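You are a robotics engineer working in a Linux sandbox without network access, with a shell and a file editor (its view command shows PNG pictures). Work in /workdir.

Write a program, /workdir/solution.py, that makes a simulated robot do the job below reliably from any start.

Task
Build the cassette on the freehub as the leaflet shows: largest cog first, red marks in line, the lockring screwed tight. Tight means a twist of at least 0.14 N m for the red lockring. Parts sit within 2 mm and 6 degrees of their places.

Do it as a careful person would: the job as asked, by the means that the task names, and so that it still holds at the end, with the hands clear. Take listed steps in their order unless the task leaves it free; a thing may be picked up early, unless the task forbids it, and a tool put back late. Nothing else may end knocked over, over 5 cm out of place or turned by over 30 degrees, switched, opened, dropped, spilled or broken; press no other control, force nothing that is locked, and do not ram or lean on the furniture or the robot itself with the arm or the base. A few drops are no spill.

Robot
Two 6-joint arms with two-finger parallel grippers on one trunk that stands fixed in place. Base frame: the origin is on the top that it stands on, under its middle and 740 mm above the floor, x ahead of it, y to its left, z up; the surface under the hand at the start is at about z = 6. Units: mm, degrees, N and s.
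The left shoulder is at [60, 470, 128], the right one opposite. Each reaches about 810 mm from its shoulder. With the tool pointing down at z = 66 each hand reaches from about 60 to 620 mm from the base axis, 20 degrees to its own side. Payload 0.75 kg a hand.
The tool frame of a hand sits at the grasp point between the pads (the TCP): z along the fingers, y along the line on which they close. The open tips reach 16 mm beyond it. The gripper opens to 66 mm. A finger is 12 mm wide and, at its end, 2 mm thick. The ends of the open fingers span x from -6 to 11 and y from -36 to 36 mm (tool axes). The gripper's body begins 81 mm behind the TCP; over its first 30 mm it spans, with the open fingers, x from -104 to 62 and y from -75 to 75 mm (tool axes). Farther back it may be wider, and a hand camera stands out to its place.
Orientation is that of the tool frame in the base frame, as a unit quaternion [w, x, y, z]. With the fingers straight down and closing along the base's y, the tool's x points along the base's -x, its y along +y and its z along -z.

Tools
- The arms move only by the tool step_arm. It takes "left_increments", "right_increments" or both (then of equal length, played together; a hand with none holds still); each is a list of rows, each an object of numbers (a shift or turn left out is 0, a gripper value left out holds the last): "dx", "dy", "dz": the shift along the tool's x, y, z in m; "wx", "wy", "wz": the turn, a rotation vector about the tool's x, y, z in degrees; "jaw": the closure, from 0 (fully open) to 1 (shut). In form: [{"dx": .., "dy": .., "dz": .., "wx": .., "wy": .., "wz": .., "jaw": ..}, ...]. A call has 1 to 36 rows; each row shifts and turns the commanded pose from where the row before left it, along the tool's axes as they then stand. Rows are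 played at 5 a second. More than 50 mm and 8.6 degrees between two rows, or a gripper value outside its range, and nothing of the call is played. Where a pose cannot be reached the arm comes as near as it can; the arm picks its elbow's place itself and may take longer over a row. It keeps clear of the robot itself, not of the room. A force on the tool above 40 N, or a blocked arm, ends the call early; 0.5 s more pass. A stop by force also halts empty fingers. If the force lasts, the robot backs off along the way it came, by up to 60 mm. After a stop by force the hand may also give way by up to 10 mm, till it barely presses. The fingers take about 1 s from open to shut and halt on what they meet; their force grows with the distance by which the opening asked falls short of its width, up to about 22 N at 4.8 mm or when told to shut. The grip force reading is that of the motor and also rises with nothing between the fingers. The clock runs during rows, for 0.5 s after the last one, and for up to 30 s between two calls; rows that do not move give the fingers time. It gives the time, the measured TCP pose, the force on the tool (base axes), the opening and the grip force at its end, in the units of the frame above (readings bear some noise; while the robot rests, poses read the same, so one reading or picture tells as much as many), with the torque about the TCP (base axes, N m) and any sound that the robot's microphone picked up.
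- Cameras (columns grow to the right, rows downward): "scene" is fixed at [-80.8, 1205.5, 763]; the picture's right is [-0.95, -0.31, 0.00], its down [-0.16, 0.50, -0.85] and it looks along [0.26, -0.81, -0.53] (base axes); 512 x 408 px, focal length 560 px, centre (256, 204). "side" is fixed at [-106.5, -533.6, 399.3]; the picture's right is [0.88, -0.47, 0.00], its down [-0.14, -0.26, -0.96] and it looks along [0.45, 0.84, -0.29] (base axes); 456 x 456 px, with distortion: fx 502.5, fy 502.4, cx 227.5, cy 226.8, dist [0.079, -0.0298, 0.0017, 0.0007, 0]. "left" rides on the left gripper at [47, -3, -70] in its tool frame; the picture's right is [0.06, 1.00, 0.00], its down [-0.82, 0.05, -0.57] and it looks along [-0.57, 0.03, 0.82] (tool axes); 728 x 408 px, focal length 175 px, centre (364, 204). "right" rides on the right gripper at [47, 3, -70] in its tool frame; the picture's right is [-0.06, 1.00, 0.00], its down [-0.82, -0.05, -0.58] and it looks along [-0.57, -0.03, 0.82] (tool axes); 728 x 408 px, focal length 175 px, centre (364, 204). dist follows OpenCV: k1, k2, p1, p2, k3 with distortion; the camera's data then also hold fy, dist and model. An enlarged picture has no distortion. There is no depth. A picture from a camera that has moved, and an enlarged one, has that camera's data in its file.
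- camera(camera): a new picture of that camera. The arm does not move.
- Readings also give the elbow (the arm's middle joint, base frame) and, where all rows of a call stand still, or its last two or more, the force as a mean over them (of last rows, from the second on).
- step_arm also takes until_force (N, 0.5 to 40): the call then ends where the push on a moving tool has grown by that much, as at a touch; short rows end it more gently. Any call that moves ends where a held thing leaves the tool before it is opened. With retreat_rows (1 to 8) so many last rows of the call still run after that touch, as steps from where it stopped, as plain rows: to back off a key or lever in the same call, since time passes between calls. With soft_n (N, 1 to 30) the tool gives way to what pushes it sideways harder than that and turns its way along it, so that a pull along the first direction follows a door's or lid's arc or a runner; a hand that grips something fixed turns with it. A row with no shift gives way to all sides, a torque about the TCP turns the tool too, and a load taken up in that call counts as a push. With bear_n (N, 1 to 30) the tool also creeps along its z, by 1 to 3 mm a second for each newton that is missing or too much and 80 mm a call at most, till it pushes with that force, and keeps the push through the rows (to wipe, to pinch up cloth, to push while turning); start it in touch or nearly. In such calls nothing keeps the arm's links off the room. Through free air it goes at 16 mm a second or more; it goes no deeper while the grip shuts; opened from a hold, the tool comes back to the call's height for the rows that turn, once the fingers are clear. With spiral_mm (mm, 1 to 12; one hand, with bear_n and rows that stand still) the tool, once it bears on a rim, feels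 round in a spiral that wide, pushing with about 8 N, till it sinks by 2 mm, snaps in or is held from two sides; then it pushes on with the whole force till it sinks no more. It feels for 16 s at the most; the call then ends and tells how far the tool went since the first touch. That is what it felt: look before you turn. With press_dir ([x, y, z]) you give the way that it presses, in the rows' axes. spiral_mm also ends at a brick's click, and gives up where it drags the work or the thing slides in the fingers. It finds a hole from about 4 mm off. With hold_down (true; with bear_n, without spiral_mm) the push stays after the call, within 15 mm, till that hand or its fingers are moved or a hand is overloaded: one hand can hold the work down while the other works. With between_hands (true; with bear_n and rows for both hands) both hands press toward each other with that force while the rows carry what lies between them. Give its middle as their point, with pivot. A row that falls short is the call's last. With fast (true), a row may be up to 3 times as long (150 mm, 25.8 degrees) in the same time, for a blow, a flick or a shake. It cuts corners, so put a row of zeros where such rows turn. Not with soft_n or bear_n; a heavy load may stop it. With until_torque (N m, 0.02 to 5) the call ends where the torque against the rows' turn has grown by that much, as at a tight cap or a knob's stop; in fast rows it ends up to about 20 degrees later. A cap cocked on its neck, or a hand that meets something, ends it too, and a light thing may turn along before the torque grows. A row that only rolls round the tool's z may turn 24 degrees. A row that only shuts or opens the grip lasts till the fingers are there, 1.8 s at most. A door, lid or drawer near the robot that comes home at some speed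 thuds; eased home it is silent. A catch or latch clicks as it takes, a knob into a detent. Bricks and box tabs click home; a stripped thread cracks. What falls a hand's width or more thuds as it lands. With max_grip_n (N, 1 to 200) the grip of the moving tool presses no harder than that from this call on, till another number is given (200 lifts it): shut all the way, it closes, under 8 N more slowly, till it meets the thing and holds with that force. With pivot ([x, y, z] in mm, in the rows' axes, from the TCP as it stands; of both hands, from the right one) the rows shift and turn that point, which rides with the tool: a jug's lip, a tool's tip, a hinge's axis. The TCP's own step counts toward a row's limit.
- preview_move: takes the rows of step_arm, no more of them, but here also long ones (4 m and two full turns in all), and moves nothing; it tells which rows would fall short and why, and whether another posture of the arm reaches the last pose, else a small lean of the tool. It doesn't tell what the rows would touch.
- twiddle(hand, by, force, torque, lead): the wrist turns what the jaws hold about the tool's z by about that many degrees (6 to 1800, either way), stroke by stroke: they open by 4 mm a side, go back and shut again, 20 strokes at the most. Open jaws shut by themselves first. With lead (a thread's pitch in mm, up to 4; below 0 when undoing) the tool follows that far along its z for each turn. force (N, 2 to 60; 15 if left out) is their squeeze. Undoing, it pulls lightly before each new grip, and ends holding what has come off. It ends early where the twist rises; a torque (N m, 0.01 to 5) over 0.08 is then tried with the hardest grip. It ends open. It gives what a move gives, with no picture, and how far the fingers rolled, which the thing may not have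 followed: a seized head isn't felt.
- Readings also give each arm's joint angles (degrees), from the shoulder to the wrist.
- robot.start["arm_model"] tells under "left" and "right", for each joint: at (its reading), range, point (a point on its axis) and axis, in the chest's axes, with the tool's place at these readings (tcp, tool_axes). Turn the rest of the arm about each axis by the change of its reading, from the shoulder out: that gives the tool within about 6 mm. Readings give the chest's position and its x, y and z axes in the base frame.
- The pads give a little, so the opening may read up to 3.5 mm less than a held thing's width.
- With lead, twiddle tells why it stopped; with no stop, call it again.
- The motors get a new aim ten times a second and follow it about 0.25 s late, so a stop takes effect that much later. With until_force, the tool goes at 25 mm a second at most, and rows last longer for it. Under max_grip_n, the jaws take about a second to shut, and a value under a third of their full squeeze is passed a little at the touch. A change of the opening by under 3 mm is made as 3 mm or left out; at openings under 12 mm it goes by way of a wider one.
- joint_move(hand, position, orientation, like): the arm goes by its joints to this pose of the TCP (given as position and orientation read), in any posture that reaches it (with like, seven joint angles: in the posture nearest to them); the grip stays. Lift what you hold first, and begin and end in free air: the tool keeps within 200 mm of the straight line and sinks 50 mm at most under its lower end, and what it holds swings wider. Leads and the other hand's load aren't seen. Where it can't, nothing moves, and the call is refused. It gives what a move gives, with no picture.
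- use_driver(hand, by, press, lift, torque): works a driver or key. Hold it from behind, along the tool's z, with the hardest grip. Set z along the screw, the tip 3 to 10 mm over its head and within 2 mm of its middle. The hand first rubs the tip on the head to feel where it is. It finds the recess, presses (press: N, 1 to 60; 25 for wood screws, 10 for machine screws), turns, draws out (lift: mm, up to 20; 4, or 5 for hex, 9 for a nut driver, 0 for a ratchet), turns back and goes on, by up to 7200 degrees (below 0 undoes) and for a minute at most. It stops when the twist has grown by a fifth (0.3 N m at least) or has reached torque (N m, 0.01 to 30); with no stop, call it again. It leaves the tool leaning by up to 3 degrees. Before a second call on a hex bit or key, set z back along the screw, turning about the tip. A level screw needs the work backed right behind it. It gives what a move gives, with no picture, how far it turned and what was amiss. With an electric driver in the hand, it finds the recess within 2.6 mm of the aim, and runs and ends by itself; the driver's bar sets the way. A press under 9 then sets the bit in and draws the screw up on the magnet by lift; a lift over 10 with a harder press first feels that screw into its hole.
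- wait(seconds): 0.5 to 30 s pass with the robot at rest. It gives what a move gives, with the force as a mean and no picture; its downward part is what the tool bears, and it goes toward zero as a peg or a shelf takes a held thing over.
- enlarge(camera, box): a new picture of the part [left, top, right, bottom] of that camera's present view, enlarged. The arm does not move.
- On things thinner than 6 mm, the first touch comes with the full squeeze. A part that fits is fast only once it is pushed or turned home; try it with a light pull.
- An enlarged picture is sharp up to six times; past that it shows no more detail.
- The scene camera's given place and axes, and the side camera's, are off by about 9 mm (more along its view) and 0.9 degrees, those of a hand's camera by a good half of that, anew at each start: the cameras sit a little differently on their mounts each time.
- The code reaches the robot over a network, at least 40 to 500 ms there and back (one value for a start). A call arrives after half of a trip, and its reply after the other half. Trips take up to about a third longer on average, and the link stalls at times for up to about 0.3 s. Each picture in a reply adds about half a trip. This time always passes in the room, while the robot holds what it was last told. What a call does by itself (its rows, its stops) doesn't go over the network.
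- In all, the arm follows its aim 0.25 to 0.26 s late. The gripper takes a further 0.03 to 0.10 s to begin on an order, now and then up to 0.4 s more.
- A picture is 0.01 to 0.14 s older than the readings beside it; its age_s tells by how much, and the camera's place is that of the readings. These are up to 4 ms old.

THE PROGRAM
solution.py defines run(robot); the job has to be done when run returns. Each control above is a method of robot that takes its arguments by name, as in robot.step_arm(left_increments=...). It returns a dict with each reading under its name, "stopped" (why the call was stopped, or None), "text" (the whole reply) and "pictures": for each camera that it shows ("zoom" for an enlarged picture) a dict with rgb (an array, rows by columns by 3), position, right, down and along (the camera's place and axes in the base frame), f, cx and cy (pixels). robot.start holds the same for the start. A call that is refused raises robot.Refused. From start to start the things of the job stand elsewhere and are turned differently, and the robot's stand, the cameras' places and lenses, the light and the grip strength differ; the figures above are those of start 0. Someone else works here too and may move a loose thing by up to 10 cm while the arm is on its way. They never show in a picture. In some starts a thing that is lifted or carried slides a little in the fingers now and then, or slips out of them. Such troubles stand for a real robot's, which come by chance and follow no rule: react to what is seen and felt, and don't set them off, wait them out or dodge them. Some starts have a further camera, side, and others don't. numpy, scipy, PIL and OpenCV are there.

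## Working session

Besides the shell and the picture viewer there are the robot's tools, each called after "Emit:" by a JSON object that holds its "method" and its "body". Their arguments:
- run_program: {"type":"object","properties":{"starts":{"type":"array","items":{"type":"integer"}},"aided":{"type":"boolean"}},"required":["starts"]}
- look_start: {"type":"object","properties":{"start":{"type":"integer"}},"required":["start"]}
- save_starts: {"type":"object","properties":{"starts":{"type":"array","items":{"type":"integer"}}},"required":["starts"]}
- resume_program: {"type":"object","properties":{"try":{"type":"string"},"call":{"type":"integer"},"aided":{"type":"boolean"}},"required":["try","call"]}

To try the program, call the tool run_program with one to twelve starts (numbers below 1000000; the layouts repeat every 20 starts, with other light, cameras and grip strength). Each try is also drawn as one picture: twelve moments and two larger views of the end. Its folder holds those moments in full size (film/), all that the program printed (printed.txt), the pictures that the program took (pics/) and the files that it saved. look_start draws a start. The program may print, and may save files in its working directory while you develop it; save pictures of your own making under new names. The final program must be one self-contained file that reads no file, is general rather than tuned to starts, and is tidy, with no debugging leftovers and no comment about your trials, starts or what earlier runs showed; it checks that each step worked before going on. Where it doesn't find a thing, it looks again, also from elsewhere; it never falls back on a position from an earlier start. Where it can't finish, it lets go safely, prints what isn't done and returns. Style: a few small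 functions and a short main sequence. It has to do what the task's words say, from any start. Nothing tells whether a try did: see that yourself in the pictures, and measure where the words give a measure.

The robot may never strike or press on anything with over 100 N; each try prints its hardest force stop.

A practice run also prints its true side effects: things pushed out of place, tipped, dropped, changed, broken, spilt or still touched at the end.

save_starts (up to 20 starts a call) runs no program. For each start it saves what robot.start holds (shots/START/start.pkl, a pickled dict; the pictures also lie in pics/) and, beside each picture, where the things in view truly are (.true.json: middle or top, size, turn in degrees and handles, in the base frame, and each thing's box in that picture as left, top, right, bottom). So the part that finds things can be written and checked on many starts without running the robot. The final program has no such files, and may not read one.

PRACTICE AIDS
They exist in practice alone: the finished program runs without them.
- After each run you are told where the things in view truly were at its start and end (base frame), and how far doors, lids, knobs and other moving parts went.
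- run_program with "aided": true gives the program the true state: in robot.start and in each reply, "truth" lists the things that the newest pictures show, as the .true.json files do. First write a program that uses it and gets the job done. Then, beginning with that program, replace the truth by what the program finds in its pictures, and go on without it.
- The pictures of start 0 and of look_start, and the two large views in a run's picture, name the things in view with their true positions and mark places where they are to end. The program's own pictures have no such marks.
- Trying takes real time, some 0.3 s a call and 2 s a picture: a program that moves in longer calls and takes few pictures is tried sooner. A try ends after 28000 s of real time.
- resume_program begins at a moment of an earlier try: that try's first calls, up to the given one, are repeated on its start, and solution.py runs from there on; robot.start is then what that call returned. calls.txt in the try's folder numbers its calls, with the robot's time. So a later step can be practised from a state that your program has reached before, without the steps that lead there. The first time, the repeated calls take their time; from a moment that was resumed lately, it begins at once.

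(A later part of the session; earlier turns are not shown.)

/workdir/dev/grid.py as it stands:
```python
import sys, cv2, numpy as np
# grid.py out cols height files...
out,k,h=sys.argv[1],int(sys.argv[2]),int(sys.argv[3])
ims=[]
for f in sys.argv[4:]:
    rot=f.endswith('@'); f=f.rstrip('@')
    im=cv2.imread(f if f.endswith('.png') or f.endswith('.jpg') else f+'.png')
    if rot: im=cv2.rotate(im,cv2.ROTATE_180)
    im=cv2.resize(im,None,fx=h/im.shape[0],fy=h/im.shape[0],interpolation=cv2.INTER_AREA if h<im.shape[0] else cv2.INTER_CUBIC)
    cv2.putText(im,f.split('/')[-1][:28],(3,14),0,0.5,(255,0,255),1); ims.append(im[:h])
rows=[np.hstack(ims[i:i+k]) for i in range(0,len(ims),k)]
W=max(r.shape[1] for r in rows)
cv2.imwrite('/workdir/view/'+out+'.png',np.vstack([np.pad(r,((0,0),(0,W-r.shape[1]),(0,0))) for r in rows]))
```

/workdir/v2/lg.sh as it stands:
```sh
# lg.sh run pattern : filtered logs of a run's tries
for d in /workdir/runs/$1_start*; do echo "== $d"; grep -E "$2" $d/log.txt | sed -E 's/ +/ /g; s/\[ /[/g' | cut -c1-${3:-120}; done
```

Emit:
{"method": "run_program", "body": {"starts": [20,21,22,23,24,25,26,27,28,29]}}

```text
start 20: the program ran to its end; ended at 1878 s after 1135 calls; force stops 0; side effects: none; picture: runs/039_start20/film.png
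truly, at the start (base frame, mm): gold base shim middle [295.0, 30.0, 21.0], turned -90.0 degrees; nineteen-tooth cog middle [245.0, 355.0, 21.0], turned -98.0 degrees; black cog spacer middle [225.0, 100.0, 21.0], turned -90.0 degrees; eighteen-tooth cog middle [455.0, 145.0, 21.0], turned -91.0 degrees; black cog spacer middle [225.0, 30.0, 21.0], turned -90.0 degrees; seventeen-tooth cog middle [350.0, 465.0, 21.0], turned -84.0 degrees; black cog spacer middle [225.0, -40.0, 21.0], turned -90.0 degrees; sixteen-tooth cog middle [455.0, 355.0, 21.0], turned -94.0 degrees; black cog spacer middle [295.0, 100.0, 21.0], turned -90.0 degrees; fifteen-tooth cog middle [455.0, 45.0, 21.0], turned -87.0 degrees; black cog spacer middle [295.0, -40.0, 21.0], turned -90.0 degrees; fourteen-tooth cog middle [455.0, 465.0, 21.0], turned -97.0 degrees; black cog spacer middle [365.0, 100.0, 21.0], turned -90.0 degrees; thirteen-tooth cog middle [245.0, 465.0, 21.0], turned -90.0 degrees; black cog spacer middle [365.0, 30.0, 21.0], turned -90.0 degrees; twelve-tooth cog middle [350.0, 355.0, 21.0], turned -83.0 degrees
truly, at the end (base frame, mm): gold base shim middle [310.0, 215.0, 35.0], turned -92.0 degrees; nineteen-tooth cog middle [310.0, 215.0, 37.0], turned -89.0 degrees; black cog spacer middle [310.0, 215.0, 68.0], turned -89.0 degrees; eighteen-tooth cog middle [310.0, 215.0, 41.0], turned -90.0 degrees; black cog spacer middle [310.0, 215.0, 59.0], turned -91.0 degrees; seventeen-tooth cog middle [310.0, 215.0, 45.0], turned -90.0 degrees; black cog spacer middle [310.0, 215.0, 51.0], turned -90.0 degrees; sixteen-tooth cog middle [310.0, 215.0, 49.0], turned -90.0 degrees; black cog spacer middle [310.0, 215.0, 63.0], turned -89.0 degrees; fifteen-tooth cog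 middle [310.0, 215.0, 53.0], turned -91.0 degrees; black cog spacer middle [310.0, 215.0, 43.0], turned -80.0 degrees; fourteen-tooth cog middle [310.0, 215.0, 57.0], turned -90.0 degrees; black cog spacer middle [310.0, 215.0, 55.0], turned -99.0 degrees; thirteen-tooth cog middle [310.0, 215.0, 61.0], turned -90.0 degrees; black cog spacer middle [310.0, 215.0, 47.0], turned -95.0 degrees; twelve-tooth cog middle [310.0, 215.0, 66.0], turned -90.0 degrees

start 21: the program ran to its end; ended at 500 s after 335 calls; force stops 0; side effects: none; picture: runs/039_start21/film.png
truly, at the start (base frame, mm): gold base shim middle [295.0, -20.0, 21.0], turned -90.0 degrees; nineteen-tooth cog middle [245.0, 305.0, 21.0], turned -98.0 degrees; black cog spacer middle [225.0, 50.0, 21.0], turned -90.0 degrees; eighteen-tooth cog middle [455.0, 95.0, 21.0], turned -91.0 degrees; black cog spacer middle [225.0, -20.0, 21.0], turned -90.0 degrees; seventeen-tooth cog middle [350.0, 415.0, 21.0], turned -84.0 degrees; black cog spacer middle [225.0, -90.0, 21.0], turned -90.0 degrees; sixteen-tooth cog middle [455.0, 305.0, 21.0], turned -94.0 degrees; black cog spacer middle [295.0, 50.0, 21.0], turned -90.0 degrees; fifteen-tooth cog middle [455.0, -5.0, 21.0], turned -87.0 degrees; black cog spacer middle [295.0, -90.0, 21.0], turned -90.0 degrees; fourteen-tooth cog middle [455.0, 415.0, 21.0], turned -97.0 degrees; black cog spacer middle [365.0, 50.0, 21.0], turned -90.0 degrees; thirteen-tooth cog middle [245.0, 415.0, 21.0], turned -90.0 degrees; black cog spacer middle [365.0, -20.0, 21.0], turned -90.0 degrees; twelve-tooth cog middle [350.0, 305.0, 21.0], turned -83.0 degrees
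truly, at the end (base frame, mm): gold base shim middle [310.0, 165.0, 35.0], turned -94.0 degrees; nineteen-tooth cog middle [310.0, 165.0, 37.0], turned -90.0 degrees; black cog spacer middle [225.0, 50.0, 21.0], turned -90.0 degrees; eighteen-tooth cog middle [455.0, 95.0, 21.0], turned -91.0 degrees; black cog spacer middle [225.0, -20.0, 21.0], turned -90.0 degrees; seventeen-tooth cog middle [350.0, 415.0, 21.0], turned -84.0 degrees; black cog spacer middle [225.0, -90.0, 21.0], turned -90.0 degrees; sixteen-tooth cog middle [455.0, 305.0, 21.0], turned -94.0 degrees; black cog spacer middle [295.0, 50.0, 21.0], turned -90.0 degrees; fifteen-tooth cog middle [455.0, -5.0, 21.0], turned -87.0 degrees; black cog spacer middle [295.0, -90.0, 21.0], turned -90.0 degrees; fourteen-tooth cog middle [455.0, 415.0, 21.0], turned -97.0 degrees; black cog spacer middle [365.0, 50.0, 21.0], turned -90.0 degrees; thirteen-tooth cog middle [245.0, 415.0, 21.0], turned -90.0 degrees; black cog spacer middle [365.0, -20.0, 21.0], turned -90.0 degrees; twelve-tooth cog middle [350.0, 305.0, 21.0], turned -83.0 degrees

start 22: the program ran to its end; ended at 2108 s after 1138 calls; force stops 2, the hardest at 58 N; side effects: none; picture: runs/039_start22/film.png
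truly, at the start (base frame, mm): gold base shim middle [295.0, 30.0, 21.0], turned -90.0 degrees; nineteen-tooth cog middle [245.0, 355.0, 21.0], turned -98.0 degrees; black cog spacer middle [225.0, 100.0, 21.0], turned -90.0 degrees; eighteen-tooth cog middle [455.0, 145.0, 21.0], turned -91.0 degrees; black cog spacer middle [225.0, 30.0, 21.0], turned -90.0 degrees; seventeen-tooth cog middle [350.0, 465.0, 21.0], turned -84.0 degrees; black cog spacer middle [225.0, -40.0, 21.0], turned -90.0 degrees; sixteen-tooth cog middle [455.0, 355.0, 21.0], turned -94.0 degrees; black cog spacer middle [295.0, 100.0, 21.0], turned -90.0 degrees; fifteen-tooth cog middle [455.0, 45.0, 21.0], turned -87.0 degrees; black cog spacer middle [295.0, -40.0, 21.0], turned -90.0 degrees; fourteen-tooth cog middle [455.0, 465.0, 21.0], turned -97.0 degrees; black cog spacer middle [365.0, 100.0, 21.0], turned -90.0 degrees; thirteen-tooth cog middle [245.0, 465.0, 21.0], turned -90.0 degrees; black cog spacer middle [365.0, 30.0, 21.0], turned -90.0 degrees; twelve-tooth cog middle [350.0, 355.0, 21.0], turned -83.0 degrees
truly, at the end (base frame, mm): gold base shim middle [310.0, 215.0, 35.0], turned -121.0 degrees; nineteen-tooth cog middle [310.0, 215.0, 37.0], turned -91.0 degrees; black cog spacer middle [225.0, 100.0, 21.0], turned -90.0 degrees; eighteen-tooth cog middle [310.0, 215.0, 41.0], turned -90.0 degrees; black cog spacer middle [310.0, 215.0, 55.0], turned -105.0 degrees; seventeen-tooth cog middle [310.0, 215.0, 45.0], turned -89.0 degrees; black cog spacer middle [225.0, -40.0, 21.0], turned -90.0 degrees; sixteen-tooth cog middle [310.0, 215.0, 49.0], turned -90.0 degrees; black cog spacer middle [310.0, 215.0, 59.0], turned -99.0 degrees; fifteen-tooth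 cog middle [310.0, 215.0, 53.0], turned -90.0 degrees; black cog spacer middle [310.0, 215.0, 43.0], turned -76.0 degrees; fourteen-tooth cog middle [310.0, 215.0, 57.0], turned -90.0 degrees; black cog spacer middle [310.0, 215.0, 51.0], turned -96.0 degrees; thirteen-tooth cog middle [310.0, 215.0, 62.0], turned -90.0 degrees; black cog spacer middle [310.0, 215.0, 47.0], turned -96.0 degrees; twelve-tooth cog middle [350.0, 355.0, 21.0], turned -83.0 degrees

start 23: the program ran to its end; ended at 2450 s after 1349 calls; force stops 0; side effects: none; picture: runs/039_start23/film.png
truly, at the start (base frame, mm): gold base shim middle [295.0, -20.0, 21.0], turned -90.0 degrees; nineteen-tooth cog middle [245.0, 305.0, 21.0], turned -98.0 degrees; black cog spacer middle [225.0, 50.0, 21.0], turned -90.0 degrees; eighteen-tooth cog middle [455.0, 95.0, 21.0], turned -91.0 degrees; black cog spacer middle [225.0, -20.0, 21.0], turned -90.0 degrees; seventeen-tooth cog middle [350.0, 415.0, 21.0], turned -84.0 degrees; black cog spacer middle [225.0, -90.0, 21.0], turned -90.0 degrees; sixteen-tooth cog middle [455.0, 305.0, 21.0], turned -94.0 degrees; black cog spacer middle [295.0, 50.0, 21.0], turned -90.0 degrees; fifteen-tooth cog middle [455.0, -5.0, 21.0], turned -87.0 degrees; black cog spacer middle [295.0, -90.0, 21.0], turned -90.0 degrees; fourteen-tooth cog middle [455.0, 415.0, 21.0], turned -97.0 degrees; black cog spacer middle [365.0, 50.0, 21.0], turned -90.0 degrees; thirteen-tooth cog middle [245.0, 415.0, 21.0], turned -90.0 degrees; black cog spacer middle [365.0, -20.0, 21.0], turned -90.0 degrees; twelve-tooth cog middle [350.0, 305.0, 21.0], turned -83.0 degrees
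truly, at the end (base frame, mm): gold base shim middle [310.0, 165.0, 35.0], turned -91.0 degrees; nineteen-tooth cog middle [310.0, 165.0, 37.0], turned -90.0 degrees; black cog spacer middle [310.0, 165.0, 68.0], turned -90.0 degrees; eighteen-tooth cog middle [310.0, 165.0, 41.0], turned -90.0 degrees; black cog spacer middle [310.0, 165.0, 59.0], turned -99.0 degrees; seventeen-tooth cog middle [310.0, 165.0, 45.0], turned -90.0 degrees; black cog spacer middle [310.0, 165.0, 47.0], turned -64.0 degrees; sixteen-tooth cog middle [310.0, 165.0, 49.0], turned -90.0 degrees; black cog spacer middle [310.0, 165.0, 63.0], turned -89.0 degrees; fifteen-tooth cog middle [310.0, 165.0, 53.0], turned -90.0 degrees; black cog spacer middle [310.0, 165.0, 43.0], turned -26.0 degrees; fourteen-tooth cog middle [310.0, 165.0, 57.0], turned -90.0 degrees; black cog spacer middle [310.0, 165.0, 55.0], turned -100.0 degrees; thirteen-tooth cog middle [310.0, 165.0, 61.0], turned -90.0 degrees; black cog spacer middle [310.0, 165.0, 51.0], turned -53.0 degrees; twelve-tooth cog middle [310.0, 165.0, 66.0], turned -90.0 degrees

start 24: the program ran to its end; ended at 1643 s after 1039 calls; force stops 2, the hardest at 55 N; side effects: none; picture: runs/039_start24/film.png
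truly, at the start (base frame, mm): gold base shim middle [295.0, 30.0, 21.0], turned -90.0 degrees; nineteen-tooth cog middle [245.0, 355.0, 21.0], turned -98.0 degrees; black cog spacer middle [225.0, 100.0, 21.0], turned -90.0 degrees; eighteen-tooth cog middle [455.0, 145.0, 21.0], turned -91.0 degrees; black cog spacer middle [225.0, 30.0, 21.0], turned -90.0 degrees; seventeen-tooth cog middle [350.0, 465.0, 21.0], turned -84.0 degrees; black cog spacer middle [225.0, -40.0, 21.0], turned -90.0 degrees; sixteen-tooth cog middle [455.0, 355.0, 21.0], turned -94.0 degrees; black cog spacer middle [295.0, 100.0, 21.0], turned -90.0 degrees; fifteen-tooth cog middle [455.0, 45.0, 21.0], turned -87.0 degrees; black cog spacer middle [295.0, -40.0, 21.0], turned -90.0 degrees; fourteen-tooth cog middle [455.0, 465.0, 21.0], turned -97.0 degrees; black cog spacer middle [365.0, 100.0, 21.0], turned -90.0 degrees; thirteen-tooth cog middle [245.0, 465.0, 21.0], turned -90.0 degrees; black cog spacer middle [365.0, 30.0, 21.0], turned -90.0 degrees; twelve-tooth cog middle [350.0, 355.0, 21.0], turned -83.0 degrees
truly, at the end (base frame, mm): gold base shim middle [310.0, 215.0, 35.0], turned -94.0 degrees; nineteen-tooth cog middle [310.0, 215.0, 37.0], turned -90.0 degrees; black cog spacer middle [225.0, 100.0, 21.0], turned -90.0 degrees; eighteen-tooth cog middle [310.0, 215.0, 41.0], turned -90.0 degrees; black cog spacer middle [310.0, 215.0, 55.0], turned -94.0 degrees; seventeen-tooth cog middle [310.0, 215.0, 45.0], turned -90.0 degrees; black cog spacer middle [225.0, -40.0, 21.0], turned -90.0 degrees; sixteen-tooth cog middle [310.0, 215.0, 49.0], turned -90.0 degrees; black cog spacer middle [310.0, 215.0, 59.0], turned -95.0 degrees; fifteen-tooth cog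 middle [310.0, 215.0, 53.0], turned -90.0 degrees; black cog spacer middle [310.0, 215.0, 43.0], turned -56.0 degrees; fourteen-tooth cog middle [310.0, 215.0, 57.0], turned -89.0 degrees; black cog spacer middle [310.0, 215.0, 51.0], turned -97.0 degrees; thirteen-tooth cog middle [310.0, 215.0, 65.0], turned -91.0 degrees; black cog spacer middle [310.0, 215.0, 47.0], turned -105.0 degrees; twelve-tooth cog middle [350.0, 355.0, 21.0], turned -83.0 degrees

start 25: the program ran to its end; ended at 3439 s after 1922 calls; force stops 0; side effects: none; picture: runs/039_start25/film.png
truly, at the start (base frame, mm): gold base shim middle [295.0, 30.0, 21.0], turned -90.0 degrees; nineteen-tooth cog middle [245.0, 355.0, 21.0], turned -98.0 degrees; black cog spacer middle [225.0, 100.0, 21.0], turned -90.0 degrees; eighteen-tooth cog middle [455.0, 145.0, 21.0], turned -91.0 degrees; black cog spacer middle [225.0, 30.0, 21.0], turned -90.0 degrees; seventeen-tooth cog middle [350.0, 465.0, 21.0], turned -84.0 degrees; black cog spacer middle [225.0, -40.0, 21.0], turned -90.0 degrees; sixteen-tooth cog middle [455.0, 355.0, 21.0], turned -94.0 degrees; black cog spacer middle [295.0, 100.0, 21.0], turned -90.0 degrees; fifteen-tooth cog middle [455.0, 45.0, 21.0], turned -87.0 degrees; black cog spacer middle [295.0, -40.0, 21.0], turned -90.0 degrees; fourteen-tooth cog middle [455.0, 465.0, 21.0], turned -97.0 degrees; black cog spacer middle [365.0, 100.0, 21.0], turned -90.0 degrees; thirteen-tooth cog middle [245.0, 465.0, 21.0], turned -90.0 degrees; black cog spacer middle [365.0, 30.0, 21.0], turned -90.0 degrees; twelve-tooth cog middle [350.0, 355.0, 21.0], turned -83.0 degrees
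truly, at the end (base frame, mm): gold base shim middle [310.0, 215.0, 35.0], turned -90.0 degrees; nineteen-tooth cog middle [310.0, 215.0, 37.0], turned -90.0 degrees; black cog spacer middle [310.0, 215.0, 68.0], turned -92.0 degrees; eighteen-tooth cog middle [310.0, 215.0, 41.0], turned -90.0 degrees; black cog spacer middle [310.0, 215.0, 59.0], turned -95.0 degrees; seventeen-tooth cog middle [310.0, 215.0, 45.0], turned -89.0 degrees; black cog spacer middle [310.0, 215.0, 47.0], turned -80.0 degrees; sixteen-tooth cog middle [310.0, 215.0, 49.0], turned -90.0 degrees; black cog spacer middle [310.0, 215.0, 63.0], turned -92.0 degrees; fifteen-tooth cog middle [310.0, 215.0, 53.0], turned -90.0 degrees; black cog spacer middle [310.0, 215.0, 43.0], turned -73.0 degrees; fourteen-tooth cog middle [310.0, 215.0, 57.0], turned -90.0 degrees; black cog spacer middle [310.0, 215.0, 55.0], turned -92.0 degrees; thirteen-tooth cog middle [310.0, 215.0, 61.0], turned -90.0 degrees; black cog spacer middle [310.0, 215.0, 51.0], turned -94.0 degrees; twelve-tooth cog middle [310.0, 215.0, 66.0], turned -91.0 degrees

start 26: the program ran to its end; ended at 2020 s after 1106 calls; force stops 0; side effects: cas cog13 is still touched; picture: runs/039_start26/film.png
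truly, at the start (base frame, mm): gold base shim middle [295.0, 30.0, 21.0], turned -90.0 degrees; nineteen-tooth cog middle [245.0, 355.0, 21.0], turned -98.0 degrees; black cog spacer middle [225.0, 100.0, 21.0], turned -90.0 degrees; eighteen-tooth cog middle [455.0, 145.0, 21.0], turned -91.0 degrees; black cog spacer middle [225.0, 30.0, 21.0], turned -90.0 degrees; seventeen-tooth cog middle [350.0, 465.0, 21.0], turned -84.0 degrees; black cog spacer middle [225.0, -40.0, 21.0], turned -90.0 degrees; sixteen-tooth cog middle [455.0, 355.0, 21.0], turned -94.0 degrees; black cog spacer middle [295.0, 100.0, 21.0], turned -90.0 degrees; fifteen-tooth cog middle [455.0, 45.0, 21.0], turned -87.0 degrees; black cog spacer middle [295.0, -40.0, 21.0], turned -90.0 degrees; fourteen-tooth cog middle [455.0, 465.0, 21.0], turned -97.0 degrees; black cog spacer middle [365.0, 100.0, 21.0], turned -90.0 degrees; thirteen-tooth cog middle [245.0, 465.0, 21.0], turned -90.0 degrees; black cog spacer middle [365.0, 30.0, 21.0], turned -90.0 degrees; twelve-tooth cog middle [350.0, 355.0, 21.0], turned -83.0 degrees
truly, at the end (base frame, mm): gold base shim middle [310.0, 215.0, 35.0], turned -15.0 degrees; nineteen-tooth cog middle [310.0, 215.0, 37.0], turned -91.0 degrees; black cog spacer middle [225.0, 100.0, 21.0], turned -90.0 degrees; eighteen-tooth cog middle [310.0, 215.0, 41.0], turned -90.0 degrees; black cog spacer middle [310.0, 215.0, 55.0], turned -96.0 degrees; seventeen-tooth cog middle [310.0, 215.0, 45.0], turned -90.0 degrees; black cog spacer middle [225.0, -40.0, 21.0], turned -90.0 degrees; sixteen-tooth cog middle [310.0, 215.0, 49.0], turned -90.0 degrees; black cog spacer middle [310.0, 215.0, 59.0], turned -91.0 degrees; fifteen-tooth cog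 middle [310.0, 215.0, 53.0], turned -90.0 degrees; black cog spacer middle [310.0, 215.0, 43.0], turned -78.0 degrees; fourteen-tooth cog middle [310.0, 215.0, 57.0], turned -90.0 degrees; black cog spacer middle [310.0, 215.0, 51.0], turned -105.0 degrees; thirteen-tooth cog middle [310.0, 215.0, 65.0], turned -91.0 degrees; black cog spacer middle [310.0, 215.0, 47.0], turned -102.0 degrees; twelve-tooth cog middle [350.0, 355.0, 21.0], turned -83.0 degrees

start 27: the program ran to its end; ended at 1809 s after 1159 calls; force stops 0; side effects: none; picture: runs/039_start27/film.png
truly, at the start (base frame, mm): gold base shim middle [295.0, 30.0, 21.0], turned -90.0 degrees; nineteen-tooth cog middle [245.0, 355.0, 21.0], turned -98.0 degrees; black cog spacer middle [225.0, 100.0, 21.0], turned -90.0 degrees; eighteen-tooth cog middle [455.0, 145.0, 21.0], turned -91.0 degrees; black cog spacer middle [225.0, 30.0, 21.0], turned -90.0 degrees; seventeen-tooth cog middle [350.0, 465.0, 21.0], turned -84.0 degrees; black cog spacer middle [225.0, -40.0, 21.0], turned -90.0 degrees; sixteen-tooth cog middle [455.0, 355.0, 21.0], turned -94.0 degrees; black cog spacer middle [295.0, 100.0, 21.0], turned -90.0 degrees; fifteen-tooth cog middle [455.0, 45.0, 21.0], turned -87.0 degrees; black cog spacer middle [295.0, -40.0, 21.0], turned -90.0 degrees; fourteen-tooth cog middle [455.0, 465.0, 21.0], turned -97.0 degrees; black cog spacer middle [365.0, 100.0, 21.0], turned -90.0 degrees; thirteen-tooth cog middle [245.0, 465.0, 21.0], turned -90.0 degrees; black cog spacer middle [365.0, 30.0, 21.0], turned -90.0 degrees; twelve-tooth cog middle [350.0, 355.0, 21.0], turned -83.0 degrees
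truly, at the end (base frame, mm): gold base shim middle [310.0, 215.0, 35.0], turned -96.0 degrees; nineteen-tooth cog middle [310.0, 215.0, 37.0], turned -90.0 degrees; black cog spacer middle [310.0, 215.0, 68.0], turned -90.0 degrees; eighteen-tooth cog middle [310.0, 215.0, 41.0], turned -90.0 degrees; black cog spacer middle [310.0, 215.0, 59.0], turned -96.0 degrees; seventeen-tooth cog middle [310.0, 215.0, 45.0], turned -90.0 degrees; black cog spacer middle [310.0, 215.0, 47.0], turned -95.0 degrees; sixteen-tooth cog middle [310.0, 215.0, 49.0], turned -91.0 degrees; black cog spacer middle [310.0, 215.0, 63.0], turned -92.0 degrees; fifteen-tooth cog middle [310.0, 215.0, 53.0], turned -90.0 degrees; black cog spacer middle [310.0, 215.0, 43.0], turned -79.0 degrees; fourteen-tooth cog middle [310.0, 215.0, 57.0], turned -90.0 degrees; black cog spacer middle [310.0, 215.0, 55.0], turned -103.0 degrees; thirteen-tooth cog middle [310.0, 215.0, 61.0], turned -90.0 degrees; black cog spacer middle [310.0, 215.0, 51.0], turned -105.0 degrees; twelve-tooth cog middle [310.0, 215.0, 66.0], turned -90.0 degrees

start 28: the program ran to its end; ended at 2088 s after 980 calls; force stops 3, the hardest at 59 N; side effects: none; picture: runs/039_start28/film.png
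truly, at the start (base frame, mm): gold base shim middle [245.0, 30.0, 21.0], turned -90.0 degrees; nineteen-tooth cog middle [195.0, 355.0, 21.0], turned -98.0 degrees; black cog spacer middle [175.0, 100.0, 21.0], turned -90.0 degrees; eighteen-tooth cog middle [405.0, 145.0, 21.0], turned -91.0 degrees; black cog spacer middle [175.0, 30.0, 21.0], turned -90.0 degrees; seventeen-tooth cog middle [300.0, 465.0, 21.0], turned -84.0 degrees; black cog spacer middle [175.0, -40.0, 21.0], turned -90.0 degrees; sixteen-tooth cog middle [405.0, 355.0, 21.0], turned -94.0 degrees; black cog spacer middle [245.0, 100.0, 21.0], turned -90.0 degrees; fifteen-tooth cog middle [405.0, 45.0, 21.0], turned -87.0 degrees; black cog spacer middle [245.0, -40.0, 21.0], turned -90.0 degrees; fourteen-tooth cog middle [405.0, 465.0, 21.0], turned -97.0 degrees; black cog spacer middle [315.0, 100.0, 21.0], turned -90.0 degrees; thirteen-tooth cog middle [195.0, 465.0, 21.0], turned -90.0 degrees; black cog spacer middle [315.0, 30.0, 21.0], turned -90.0 degrees; twelve-tooth cog middle [300.0, 355.0, 21.0], turned -83.0 degrees
truly, at the end (base frame, mm): gold base shim middle [260.0, 215.0, 35.0], turned -94.0 degrees; nineteen-tooth cog middle [260.0, 215.0, 37.0], turned -89.0 degrees; black cog spacer middle [175.0, 100.0, 21.0], turned -90.0 degrees; eighteen-tooth cog middle [260.0, 215.0, 41.0], turned -91.0 degrees; black cog spacer middle [175.0, 30.0, 21.0], turned -90.0 degrees; seventeen-tooth cog middle [260.0, 215.0, 45.0], turned -90.0 degrees; black cog spacer middle [260.0, 215.0, 47.0], turned -95.0 degrees; sixteen-tooth cog middle [405.0, 355.0, 21.0], turned -94.0 degrees; black cog spacer middle [245.0, 100.0, 21.0], turned -90.0 degrees; fifteen-tooth cog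 middle [405.0, 45.0, 21.0], turned -87.0 degrees; black cog spacer middle [260.0, 215.0, 43.0], turned -83.0 degrees; fourteen-tooth cog middle [405.0, 465.0, 21.0], turned -97.0 degrees; black cog spacer middle [315.0, 100.0, 21.0], turned -90.0 degrees; thirteen-tooth cog middle [195.0, 465.0, 21.0], turned -90.0 degrees; black cog spacer middle [315.0, 30.0, 21.0], turned -90.0 degrees; twelve-tooth cog middle [300.0, 355.0, 21.0], turned -83.0 degrees

start 29: the program ran to its end; ended at 2152 s after 1310 calls; force stops 0; side effects: none; picture: runs/039_start29/film.png
truly, at the start (base frame, mm): gold base shim middle [295.0, 30.0, 21.0], turned -90.0 degrees; nineteen-tooth cog middle [245.0, 355.0, 21.0], turned -98.0 degrees; black cog spacer middle [225.0, 100.0, 21.0], turned -90.0 degrees; eighteen-tooth cog middle [455.0, 145.0, 21.0], turned -91.0 degrees; black cog spacer middle [225.0, 30.0, 21.0], turned -90.0 degrees; seventeen-tooth cog middle [350.0, 465.0, 21.0], turned -84.0 degrees; black cog spacer middle [225.0, -40.0, 21.0], turned -90.0 degrees; sixteen-tooth cog middle [455.0, 355.0, 21.0], turned -94.0 degrees; black cog spacer middle [295.0, 100.0, 21.0], turned -90.0 degrees; fifteen-tooth cog middle [455.0, 45.0, 21.0], turned -87.0 degrees; black cog spacer middle [295.0, -40.0, 21.0], turned -90.0 degrees; fourteen-tooth cog middle [455.0, 465.0, 21.0], turned -97.0 degrees; black cog spacer middle [365.0, 100.0, 21.0], turned -90.0 degrees; thirteen-tooth cog middle [245.0, 465.0, 21.0], turned -90.0 degrees; black cog spacer middle [365.0, 30.0, 21.0], turned -90.0 degrees; twelve-tooth cog middle [350.0, 355.0, 21.0], turned -83.0 degrees
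truly, at the end (base frame, mm): gold base shim middle [310.0, 215.0, 35.0], turned -110.0 degrees; nineteen-tooth cog middle [310.0, 215.0, 37.0], turned -89.0 degrees; black cog spacer middle [310.0, 215.0, 68.0], turned -90.0 degrees; eighteen-tooth cog middle [310.0, 215.0, 41.0], turned -90.0 degrees; black cog spacer middle [310.0, 215.0, 59.0], turned -94.0 degrees; seventeen-tooth cog middle [310.0, 215.0, 45.0], turned -91.0 degrees; black cog spacer middle [310.0, 215.0, 51.0], turned -92.0 degrees; sixteen-tooth cog middle [310.0, 215.0, 49.0], turned -90.0 degrees; black cog spacer middle [310.0, 215.0, 63.0], turned -93.0 degrees; fifteen-tooth cog middle [310.0, 215.0, 53.0], turned -89.0 degrees; black cog spacer middle [310.0, 215.0, 43.0], turned -79.0 degrees; fourteen-tooth cog middle [310.0, 215.0, 57.0], turned -90.0 degrees; black cog spacer middle [310.0, 215.0, 55.0], turned -97.0 degrees; thirteen-tooth cog middle [310.0, 215.0, 61.0], turned -89.0 degrees; black cog spacer middle [310.0, 215.0, 47.0], turned -101.0 degrees; twelve-tooth cog middle [310.0, 215.0, 66.0], turned -90.0 degrees
```

```bash
cd /workdir; python v2/sm.py 039 q | cut -c1-420
```

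```text
== 039_start20
go✓ 
19 c49 | z1.8/t3 m0.21k1 s1.0#15
sp✓ 
18 c154 | z3.0 m0.14k2 s0.81#28
sp✓ 
17 c275 | z3.6 m0.18k1 s0.82#41
sp✓ 
16 c396 | z5.1 m0.14k1 s0.76#54
sp✓ 15✓ sp✓ 14✓ sp✓ 13✓ sp✓ 12✓ sp✓ 11✓ 
lo c926 scan0#115 scan0#116 scan0#117 scan0#118 scan0#119 scan0#120 scan0#121 scan0#122 scan0#123 scan0#124 scan0#125 scan0#126 scan1.02#127 z2.4/t38 NOGRIP |

FAILED the way of the left hand is blocked

== 039_start21
go✓ 
19 c55 | z2.3 m0.17k4 s0.99#15

sp c150 z5.6/t31 m0.44k3 s0.03#21 H(-4,-0,-5,t7)0.75 | near0.54#23 near0.26#24 s0.08#25 H(-4,-0,-5,t8)0.73 | near0.55#27 near0.25#28 s0.03#29 H(-4,-0,-5,t7)0.8 | near0.54#31 near0.23#32 s0.03#33 H(-4,-0,-5,t7)0.79 | near0.54#35 near0.21#36 s0.04#37 H(-4,-0,-5,t8)0.74 | near0.53#39 near0.15#40 s0.06#41 H(-4,-0,-5,t8)0.82 | near0.52#43 near0.16#44 s0.08#45 H(-4,-0,-5,t8)0.78 | near0.26#47 s0.06#48 H(-4,-0,-6,t6)0.83 | 

FAILED the spacer does not go on

== 039_start22
go✓ 
19 c54 | z4.8 m0.15k3 s0.07#15 H(-0,-0,-5,t10)0.96 PRESS s0.99#17
sp✓ 
18 c192 | z5.6/t4 m0.18k2 s0.82#30
sp✓ 
17 c279 | z4.6 m0.05k1 s0.8#43

sp c351 z11.0 m0.21k3 s0.03#49 H(1,-1,-5,t18)0.7 PRESS s0.39#51

16 c417 | z5.4 m0.16k2 s0.76#58
sp✓ 15✓ sp✓ 14✓ sp✓ 13✓ 
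sp c884 foun0.44#95 scan0.71#96 foun0.47#97 scan0.74#98 foun0.46#99 scan0.74#100 foun0.52#101 scan0.74#102 foun0.6#103 near0.56#104 near0.54#105 STOP:ft hand): the force on the tool passed its limit a NOGRIP | foun0.64#106 near0.36#107 | near0.34#109 | foun0.62#110 near0.37#111 | foun0.62#112 near0.34#113 | foun0.64#114 near0.36#115 | near0.52#117 near0.51#118 STOP:ft hand): the force on the tool passed its limit a N

FAILED the spacer does not go on

== 039_start23
go✓ 
19 c44 | z3.7 m0.24k2 s0.99#15

sp c102 z1.8/t31 m0.36k1 s0.01#21 H(1,0,-4,t13)0.77 PRESS s0.33#23

18 c157 | z2.4 m0.07k1 s0.82#30
sp✓ 
17 c250 | z3.6 m0.20k1 s0.08#43 H(-0,-0,-1,t12)0.94 PRESS s0.08#45 H(0,-0,-2,t11)0.92 PRESS s0.79#47
sp✓ 
16 c394 | z4.1 DROP s0.13#58 H(-14,1,-10,t45)0.29 | scan0.93#60 z4.7 DROP s0.11#64 H(-2,2,-25,t2)0.31 | scan0.98#66 NOGRIP | NOGRIP | z1.4 m0.20k1 s0.75#76

sp c525 z6.7/t13 m0.33k1 s0.04#82 H(0,-0,-5,t15)0.72 PRESS s0.31#84
15✓ sp✓ 14✓ sp✓ 13✓ sp✓ 12✓ sp✓ 11✓ 
lo c991 scan0#139 scan0#140 scan0#141 scan0#142 scan0#143 scan0#144 scan0#145 scan1.12#146 z3.1/t3 z5.5/t3 m0.36k4 STOP:eft hand): the torque grew by the amount asked; th STOP:ft hand): the torque grew by the amount asked; the

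DONE 2449.8 1144

== 039_start24
go✓ 
19 c57 | z5.1 m0.06k2 s0.99#15
sp✓ 
18 c197 | z4.0 m0.03k2 s0.84#28
sp✓ 
17 c334 | z4.1 m0.20k1 s0.16#41 H(-0,-0,-5,t9)0.95 PRESS s0.8#43
sp✓ 
16 c446 | z5.0 m0.14k2 s0.17#56 H(-0,-1,-1,t13)0.96 PRESS s0.73#58
sp✓ 15✓ sp✓ 14✓ sp✓ 13✓ 
sp c778 near0.6 near0.57#96 STOP:ft hand): the force on the tool passed its limit a NOGRIP | near0.38#98 | near0.38#100 | near0.38#102 | foun0.51#103 scan0.74#104 foun0.6#105 near0.3#106 | scan0.76#107 foun0.59#108 near0.25#109 | foun0.64#110 near0.46#111 | scan0.76#112 foun0.49#113 scan0.78#114 foun0.55#115 scan0.77#116 foun0.48#117 scan0.4#118 scan0.43#119 scan0.57#120 near0.39#122 | near0.58#124 near0.59#125 STOP:

FAILED the spacer does not go on

== 039_start25
go✓ 
19 c52 | z5.1 m0.17k4 s0.13#15 H(-0,-0,-1,t11)0.88 PRESS s0.99#17
sp✓ 
18 c247 | z4.8/t9 m0.15k2 s0.82#30

sp c357 z7.8/t13 m0.10k1 s0.07#36 H(1,0,-5,t11)0.7 PRESS s0.04#38 H(-0,-0,-4,t16)0.79 PRESS s0.28#40

17 c427 | z4.7 m0.25k7 s0.1#47 H(-0,-1,-1,t13)0.91 PRESS s0.75#49

sp c801 z2.5/t4 m0.14k2 s0.06#55 H(1,0,-5,t10)0.7 PRESS s0.32#57

16 c857 | z5.2 m2.91k7 s0.12#64 H(-3,1,2,t16)0.86 PRESS s0.15#66 H(-0,-0,-1,t12)0.88 PRESS s0.74#68
sp✓ 15✓ sp✓ 14✓ 
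sp c1377 z7.5 m0.27k1 s0.07#98 H(-0,0,-8,t45)0.69 PRESS s0.33#100
13✓ sp✓ 12✓ sp✓ 11✓ 
lo c1694 scan0#131 scan0#132 scan0#133 scan0#134 scan0#135 scan0#136 scan0#137 scan0#138 scan0#139 scan0#140 scan0#141 scan1.02#142 near0#144 | foun0#145 scan0#146 scan0#147 scan0#148 scan0#149 scan0#150 scan0#151 scan0#152 scan0#153 scan0#154 scan0#155 scan0#156 scan0#157 scan0#158 scan0#159 scan0#160 scan0#161 scan0#162 scan0#163 scan0#164

FAILED the lockring is not in sight

== 039_start26

go c19 z6.9 m0.45k1 s0.0#9 H(1,-0,-6,t15)1.31 PRESS s0.54#11

19 c58 | z1.3 m0.20k2 s0.99#18
sp✓ 
18 c177 | z4.8/t2 m0.24k2 s0.89#31
sp✓ 
17 c295 | z2.6 m0.16k4 s0.78#44
sp✓ 
16 c430 | z4.9 m0.22k2 s0.74#57
sp✓ 15✓ sp✓ 14✓ sp✓ 13✓ 
sp c869 foun0.47#94 scan0.78#95 foun0.64#96 near0.36#97 | scan0.77#98 foun0.37#99 scan0.79#100 near0.28#102 | foun0.59#103 near0.23#104 | scan0.77#105 foun0.6#106 near0.4#107 | scan0.81#108 foun0.62#109 near0.4#110 | near0.36#112 | foun0.61#113 near0.44#114 | scan0.78#115 foun0.61#116 near0.34#117 | near0.25#119 | foun0.59#120 near0.38#121

FAILED the spacer does not go on

== 039_start27

go c17 z10.4 m0.14k1 s0.0#8 H(1,1,-6,t16)1.2 PRESS s0.68#10

19 c72 | z4.3 m0.06k1 s0.97#17
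sp✓ 
18 c162 | z4.3 m0.23k1 s0.89#30
sp✓ 
17 c262 | z4.9 m0.06k3 s0.86#43
sp✓ 
16 c409 | z4.5 m0.07k1 s0.83#56
sp✓ 15✓ sp✓ 14✓ sp✓ 13✓ sp✓ 12✓ sp✓ 11✓ 
lo c845 scan0#117 scan0#118 scan0#119 scan0#120 scan0#121 scan0#122 scan0#123 scan0#124 scan0#125 scan0#126 scan0#127 scan0#128 scan0#129 scan0#130 scan0#131 scan0#132 scan0#133 scan0#134 scan0.98#135 z5.9/t33 z7.9 m0.27k2 STOP:eft hand): the torque grew by the amount asked; th STOP:ft hand): the torque grew by the amount asked; the

DONE 1808.7 976

== 039_start28
go✓ 
19 c49 | z5.0 m0.06k3 s0.08#15 H(-0,-0,-4,t8)0.88 PRESS s1.0#17
sp✓ 
18 c184 | z4.3 m0.17k3 s0.84#30
sp✓ 
17 c323 | z4.2 m2.21k7 s0.1#43 H(-2,2,2,t13)0.85 PRESS s0.84#45

sp c729 z6.2 m0.44k3 s0.0#51 H(-6,-2,-6,t39)0.42 | scan0.53#53 foun0.59#54 near0.47#55 | foun0.64#56 near0.47#57 | foun0.61#58 near0.51#59 near0.37#60 | foun0.59#61 near0.45#62 | foun0.64#63 near0.56#64 near0.54#65 STOP:ft hand): the force on the tool passed its limit a NOGRIP | foun0.62#66 near0.47#67 | foun0.4#68 scan0.55#69 foun0.4#70 scan0.56#71 foun0.51#72 scan0.54#73 foun0.6#74 near0.58#75 near0.59#76 STOP:ft h

FAILED the spacer does not go on

== 039_start29
go✓ 
19 c57 | z3.8 m0.10k2 s0.98#15
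sp✓ 
18 c180 | z5.1 m0.18k1 s0.85#28
sp✓ 
17 c316 | z5.5 m0.21k1 s0.84#41
sp✓ 
16 c414 | z5.3 m0.14k1 s0.76#54
sp✓ 15✓ sp✓ 14✓ 
sp c703 z7.9 m0.30k1 s0.11#84 H(1,0,-5,t15)0.83 PRESS s0.32#86
13✓ sp✓ 12✓ sp✓ 
11 c932 z5.0 m0.13k2 s0.35#116 H(0,0,0,t5)0.78 PRESS s0.83#118

lo c1011 scan0#119 scan0#120 scan0#121 scan0#122 scan0#123 scan0#124 scan0#125 scan0#126 scan0#127 scan0.93#128 z6.7/t31 m0.27k3 STOP:eft hand): the torque grew by the amount asked; th STOP:ft hand): the torque grew by the amount asked; the

DONE 2151.6 1128
```

```bash
cd /workdir && for s in 22 24 26; do echo == $s; grep "stock spacer" runs/039_start$s/log.txt | sed -E 's/ +/ /g; s/\[ /[/g' | awk '{print $3,$4,$5,$NF}' | tr '\n' '|'; echo; grep -A7 -E "^spacer 0" runs/039_start$s/log.txt | tail -8 | sed -E 's/ +/ /g; s/\[ /[/g' | cut -c1-110; done; python dev/grid.py out 3 300 runs/039_start22/{095_found,096_scan,104_near}.jpg runs/039_start24/{094_found,096_near,098_near}.jpg runs/039_start26/{094_found,095_scan,096_found}.jpg
```

```text
== 22
[360.13 97.44 20.53 1.07|[358.4 26.38 20.34 1.12|[289.18 99.49 21.04 0.99|[216.64 100.08 20.24 1.01|[215.02 29.26 19.73 1.11|[292.27 -34.96 22.13 0.97|[362.9 -37.04 22.64 1.09|[297.08 107.39 22.58 1.13|
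spacer 0 1917.8 884 
 found [291.47 100.87 21.34 4.53 7.73 0. ] 0.44 #95
 scan [313.77 219.54 26.82 -0.58 1.89 0. ] 0.71 #96
 found [316.94 214.11 35.85 3.19 -8.71 -0.18] 0.47 #97
 scan [312.94 219.04 25.37 11.3 -16.98 0.16] 0.74 #98
 found [317.34 214.15 36.07 3.65 -7.63 -0.08] 0.46 #99
 scan [312.9 219.01 25.74 11.59 -17.51 -0.3 ] 0.74 #100
 found [315.06 214.45 37.13 2.59 -36.16 -1.21] 0.52 #101
== 24
[360.23 98.11 20.49 1.11|[358.06 27.08 20.24 1.13|[289.48 100.38 20.4 1.01|[218.59 100.29 20.28 1.08|[216.53 29.41 19.68 1.13|[364.22 -37.87 21.02 1.09|[293.39 -35.5 20.59 1.02|[298.19 106.02 22.68 0.96|
spacer 0 1463.9 778 
 found [292.68 100.95 22.54 0.17 -0.14 -0.02] 0.69 #95
 near [292.86 100.82 22.75 0.25 -0.21 -0.02] 0.6 grip [0. 0. 0. -0.17 0.14 -0. ] 
 near [293.14 100.52 22.6 0.11 -0.26 -0.02] 0.57 grip [0. 0. 0. -0.17 0.14 -0. ] #96
 down True 8.0 [-0.63 -0.43 -0.5 ] [-1.5 1.9 2. ] 
 STOP left stopped in row 3 (left hand): the force on the tool passed its limit at 55 N (the readings are from
 no grip 37.0 
spacer 1 1495.0 800 
== 26
[364.96 102.07 21.53 1.12|[366.34 31.11 21.64 1.11|[294.12 100.94 21.94 1.01|[223.02 106.93 19.63 1.09|[224.64 36.16 18.57 1.11|[296.2 -30.34 20.69 1.02|[367.14 -29.7 20.09 1.09|[294.95 111.55 22.43 1.11|
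spacer 0 1879.1 869 
 found [294.41 107.15 15.76 -10.2 -2.08 0.22] 0.47 #94
 scan [313.4 222.31 27.34 -1.25 1.04 0. ] 0.78 #95
 found [316.68 217.09 40.54 -0.76 3.49 -0.01] 0.64 #96
 near [318.71 218.88 46.63 1.74 -2.93 -0.13] 0.36 grip [0. 0. -0. 0.76 -3.49 -0.02] #97
spacer 1 1899.0 878 
 scan [313.27 220.97 25.38 -1.13 -0.52 -0. ] 0.77 #98
 found [318.11 216.74 34.7 12.15 -21.39 -0.04] 0.37 #99[ WARN:0@0.019] global loadsave.cpp:275 findDecoder imread_('runs/039_start24/094_found.jpg'): can't open/read file: check file path/integrity
Traceback (most recent call last):
  File "/workdir/dev/grid.py", line 9, in <module>
    im=cv2.resize(im,None,fx=h/im.shape[0],fy=h/im.shape[0],interpolation=cv2.INTER_AREA if h<im.shape[0] else cv2.INTER_CUBIC)
                               ^^^^^^^^
AttributeError: 'NoneType' object has no attribute 'shape'
```

View /workdir/view/out.png

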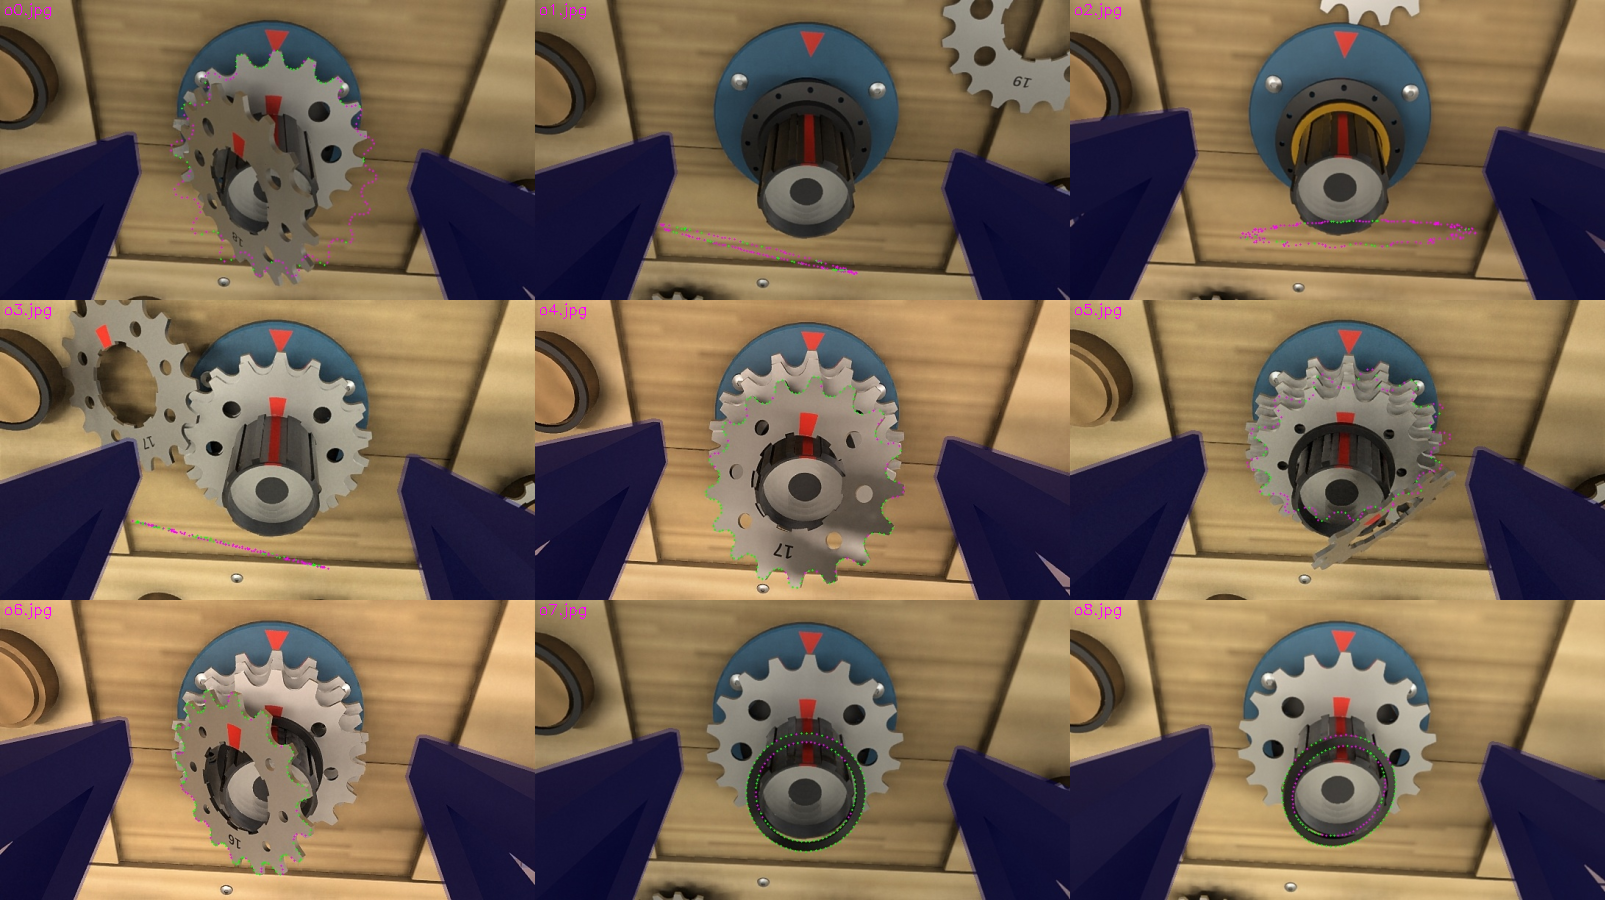

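```bash
cd /workdir && cat > v2/seg.sh <<'E'
# seg.sh run start from-regex nth count
awk -v re="$3" -v n=$4 -v c=$5 '$0~re{k++} k>=n&&c-->0' /workdir/runs/$1_start$2/log.txt | sed -E 's/ +/ /g; s/\[ /[/g; s/stopped in row/row/; s/the commanded pose is now the measured one//' | cut -c1-${6:-125}
E
sh v2/seg.sh 039 21 "^spacer 0" 1 22; sh v2/seg.sh 039 28 "^spacer 0" 3 20; python dev/grid.py out 4 270 runs/039_start21/{017_near,018_lifted,019_held,022_hung}.jpg runs/039_start28/{048_lifted,050_hubtop,052_hung,054_found}.jpg runs/039_start25/{098_seat,099_hung}.jpg runs/039_start23/{018_lifted,022_hung}.jpg
```

```text
spacer 0 297.0 150 
 found [370.11 -80.91 23.46 0.79 -0.45 -0. ] 1.15 #16
 near [372.13 -78.52 20.71 1.21 -0.59 0.01] 1.1 grip [0. 0. 0. -11.71 -29.56 -38.75] 
 near [372.22 -78.55 20.89 1.36 -0.73 0. ] 1.11 grip [0. 0. 0. -11.71 -29.56 -38.75] #17
 down False 8.0 [1.5 -0.83 -0.37] [-8.3 16.9 0.1] 
 lifted [6.35 0.08 5.61 11.65 29.09 38.79] 1.15 39.8 #18
 held [6.26 0.11 5.63 0.72 30.79 -1.1 ] 0.89 #19
 hub [309.34 177.35 70.23 -0.18 -0.14 0.9 ] 0.09 miss [-2.13 -6.13 15.14 -0.1 -0.08 -0.11] 169 
 held [6.26 0.1 5.71 0.71 30.81 -1.09] 0.89 
 hub [310.14 180.64 68.93 -0.39 -0.54 1.2 ] 0.38 miss [-0.93 -3.39 1.12 0.07 0.24 0.06] 194 #20
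 held [6.15 0.07 5.86 0.7 30.88 -1.09] 0.93 
 hub [310.51 180.2 68.73 0.71 -1.09 1.13] 0.46 miss [-0.17 0.52 0.44 -1.34 0.48 -0.1 ] 200 
 held [6.17 0.08 5.85 0.68 30.84 -1.09] 0.97 
 hub [310.06 180.56 68.5 0.92 -1.26 1.13] 0.47 miss [0.33 -0.29 0.78 -0.32 -0.21 0.18] 203 
 RELEASE spacer [0.33 -0.29 0.78 -0.32 -0.21 0.18] up 1.5 tool [0.24 -32.31 2.2 ] 3 
 hub [307. 171.09 73.61 -0. -0. 0.94] 0.8 
 SEAT spacer [-0.04 0.06 -0.02 -0. 0. 0. ] 0.03 #21
 HUNG [-4.36 -0.22 -5.12 0.7 -6.74 -0.22] 0.75 #22
spacer 1 406.3 208 
 near [303.75 169.92 68.75 0.17 4.7 0.8 ] 0.54 grip [0. 0. -0. -0.71 6.74 -0.04] #23
 near [307.37 166.55 69.04 4.34 7.19 0.5 ] 0.26 grip [0. 0. -0. -0.71 6.74 -0.04] #24
 hub [306.98 170.81 74.06 -0. 0. 0.93] 0.84 
spacer 0 1822.2 729 
 found [176.37 -41.71 21.54 -0.73 -0.6 -0. ] 1.1 #46
 near [175.98 -41.51 22.05 -0.73 -0.43 -0. ] 1.1 grip [-0. 0. 0. 0.73 0.6 0. ] 
 near [175.47 -41.43 21.82 -0.77 -0.48 0. ] 1.12 grip [-0. 0. 0. 0.73 0.6 0. ] #47
 down False 8.0 [-1.38 1.79 -1.58] [1.8 -11.5 -2.1] 
 lifted [-2.13 0.18 6.19 -0.84 -0.55 -0. ] 1.01 40.0 #48
 held [-2.13 0.18 6.29 -0.8 -0.31 -0. ] 1.04 #49
 hub [262.13 215.58 71.98 0.03 -0.08 -3.25] 0.67 miss [1.49 -2.22 10.51 0.19 0.26 -0.21] 749 
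 held [-2.18 0.2 6.3 -0.8 -0.41 -0. ] 0.98 
 hub [261.98 215.35 72.3 0.09 -0.02 -3.29] 0.65 miss [0.35 0.3 -0.24 0.11 -0.24 0.18] 752 #50
 held [-2.17 0.18 6.3 -0.97 -0.38 -0. ] 0.92 
 hub [261.87 215.08 72.05 0. 0.09 -3.27] 0.66 miss [0.04 0.55 -0.47 0.03 -0.2 0.16] 753 
 held [-2.18 0.17 6.32 -0.76 -0.29 -0. ] 0.96 
 hub [262.17 215.17 71.86 0.1 0.11 -3.38] 0.65 miss [-0.42 0.14 -0.64 0.5 0.08 0.15] 763 
 RELEASE spacer [-0.42 0.14 -0.64 0.5 0.08 0.15] up 1.5 tool [1.36 0.47 -3.23] 3 
 hub [263.24 213.36 72.15 -0. 0. -3.4 ] 0.79 
 SEAT spacer [0.05 0.01 0.16 0. 0.02 0. ] 0.0 #51
 HUNG [-6.07 -2.16 -5.56 29.38 -25.93 -0.4 ] 0.42 #52
spacer 1 1900.6 768 
 scan [400.45 145.52 23.24 1.47 0.71 -0. ] 0.53 #53
```

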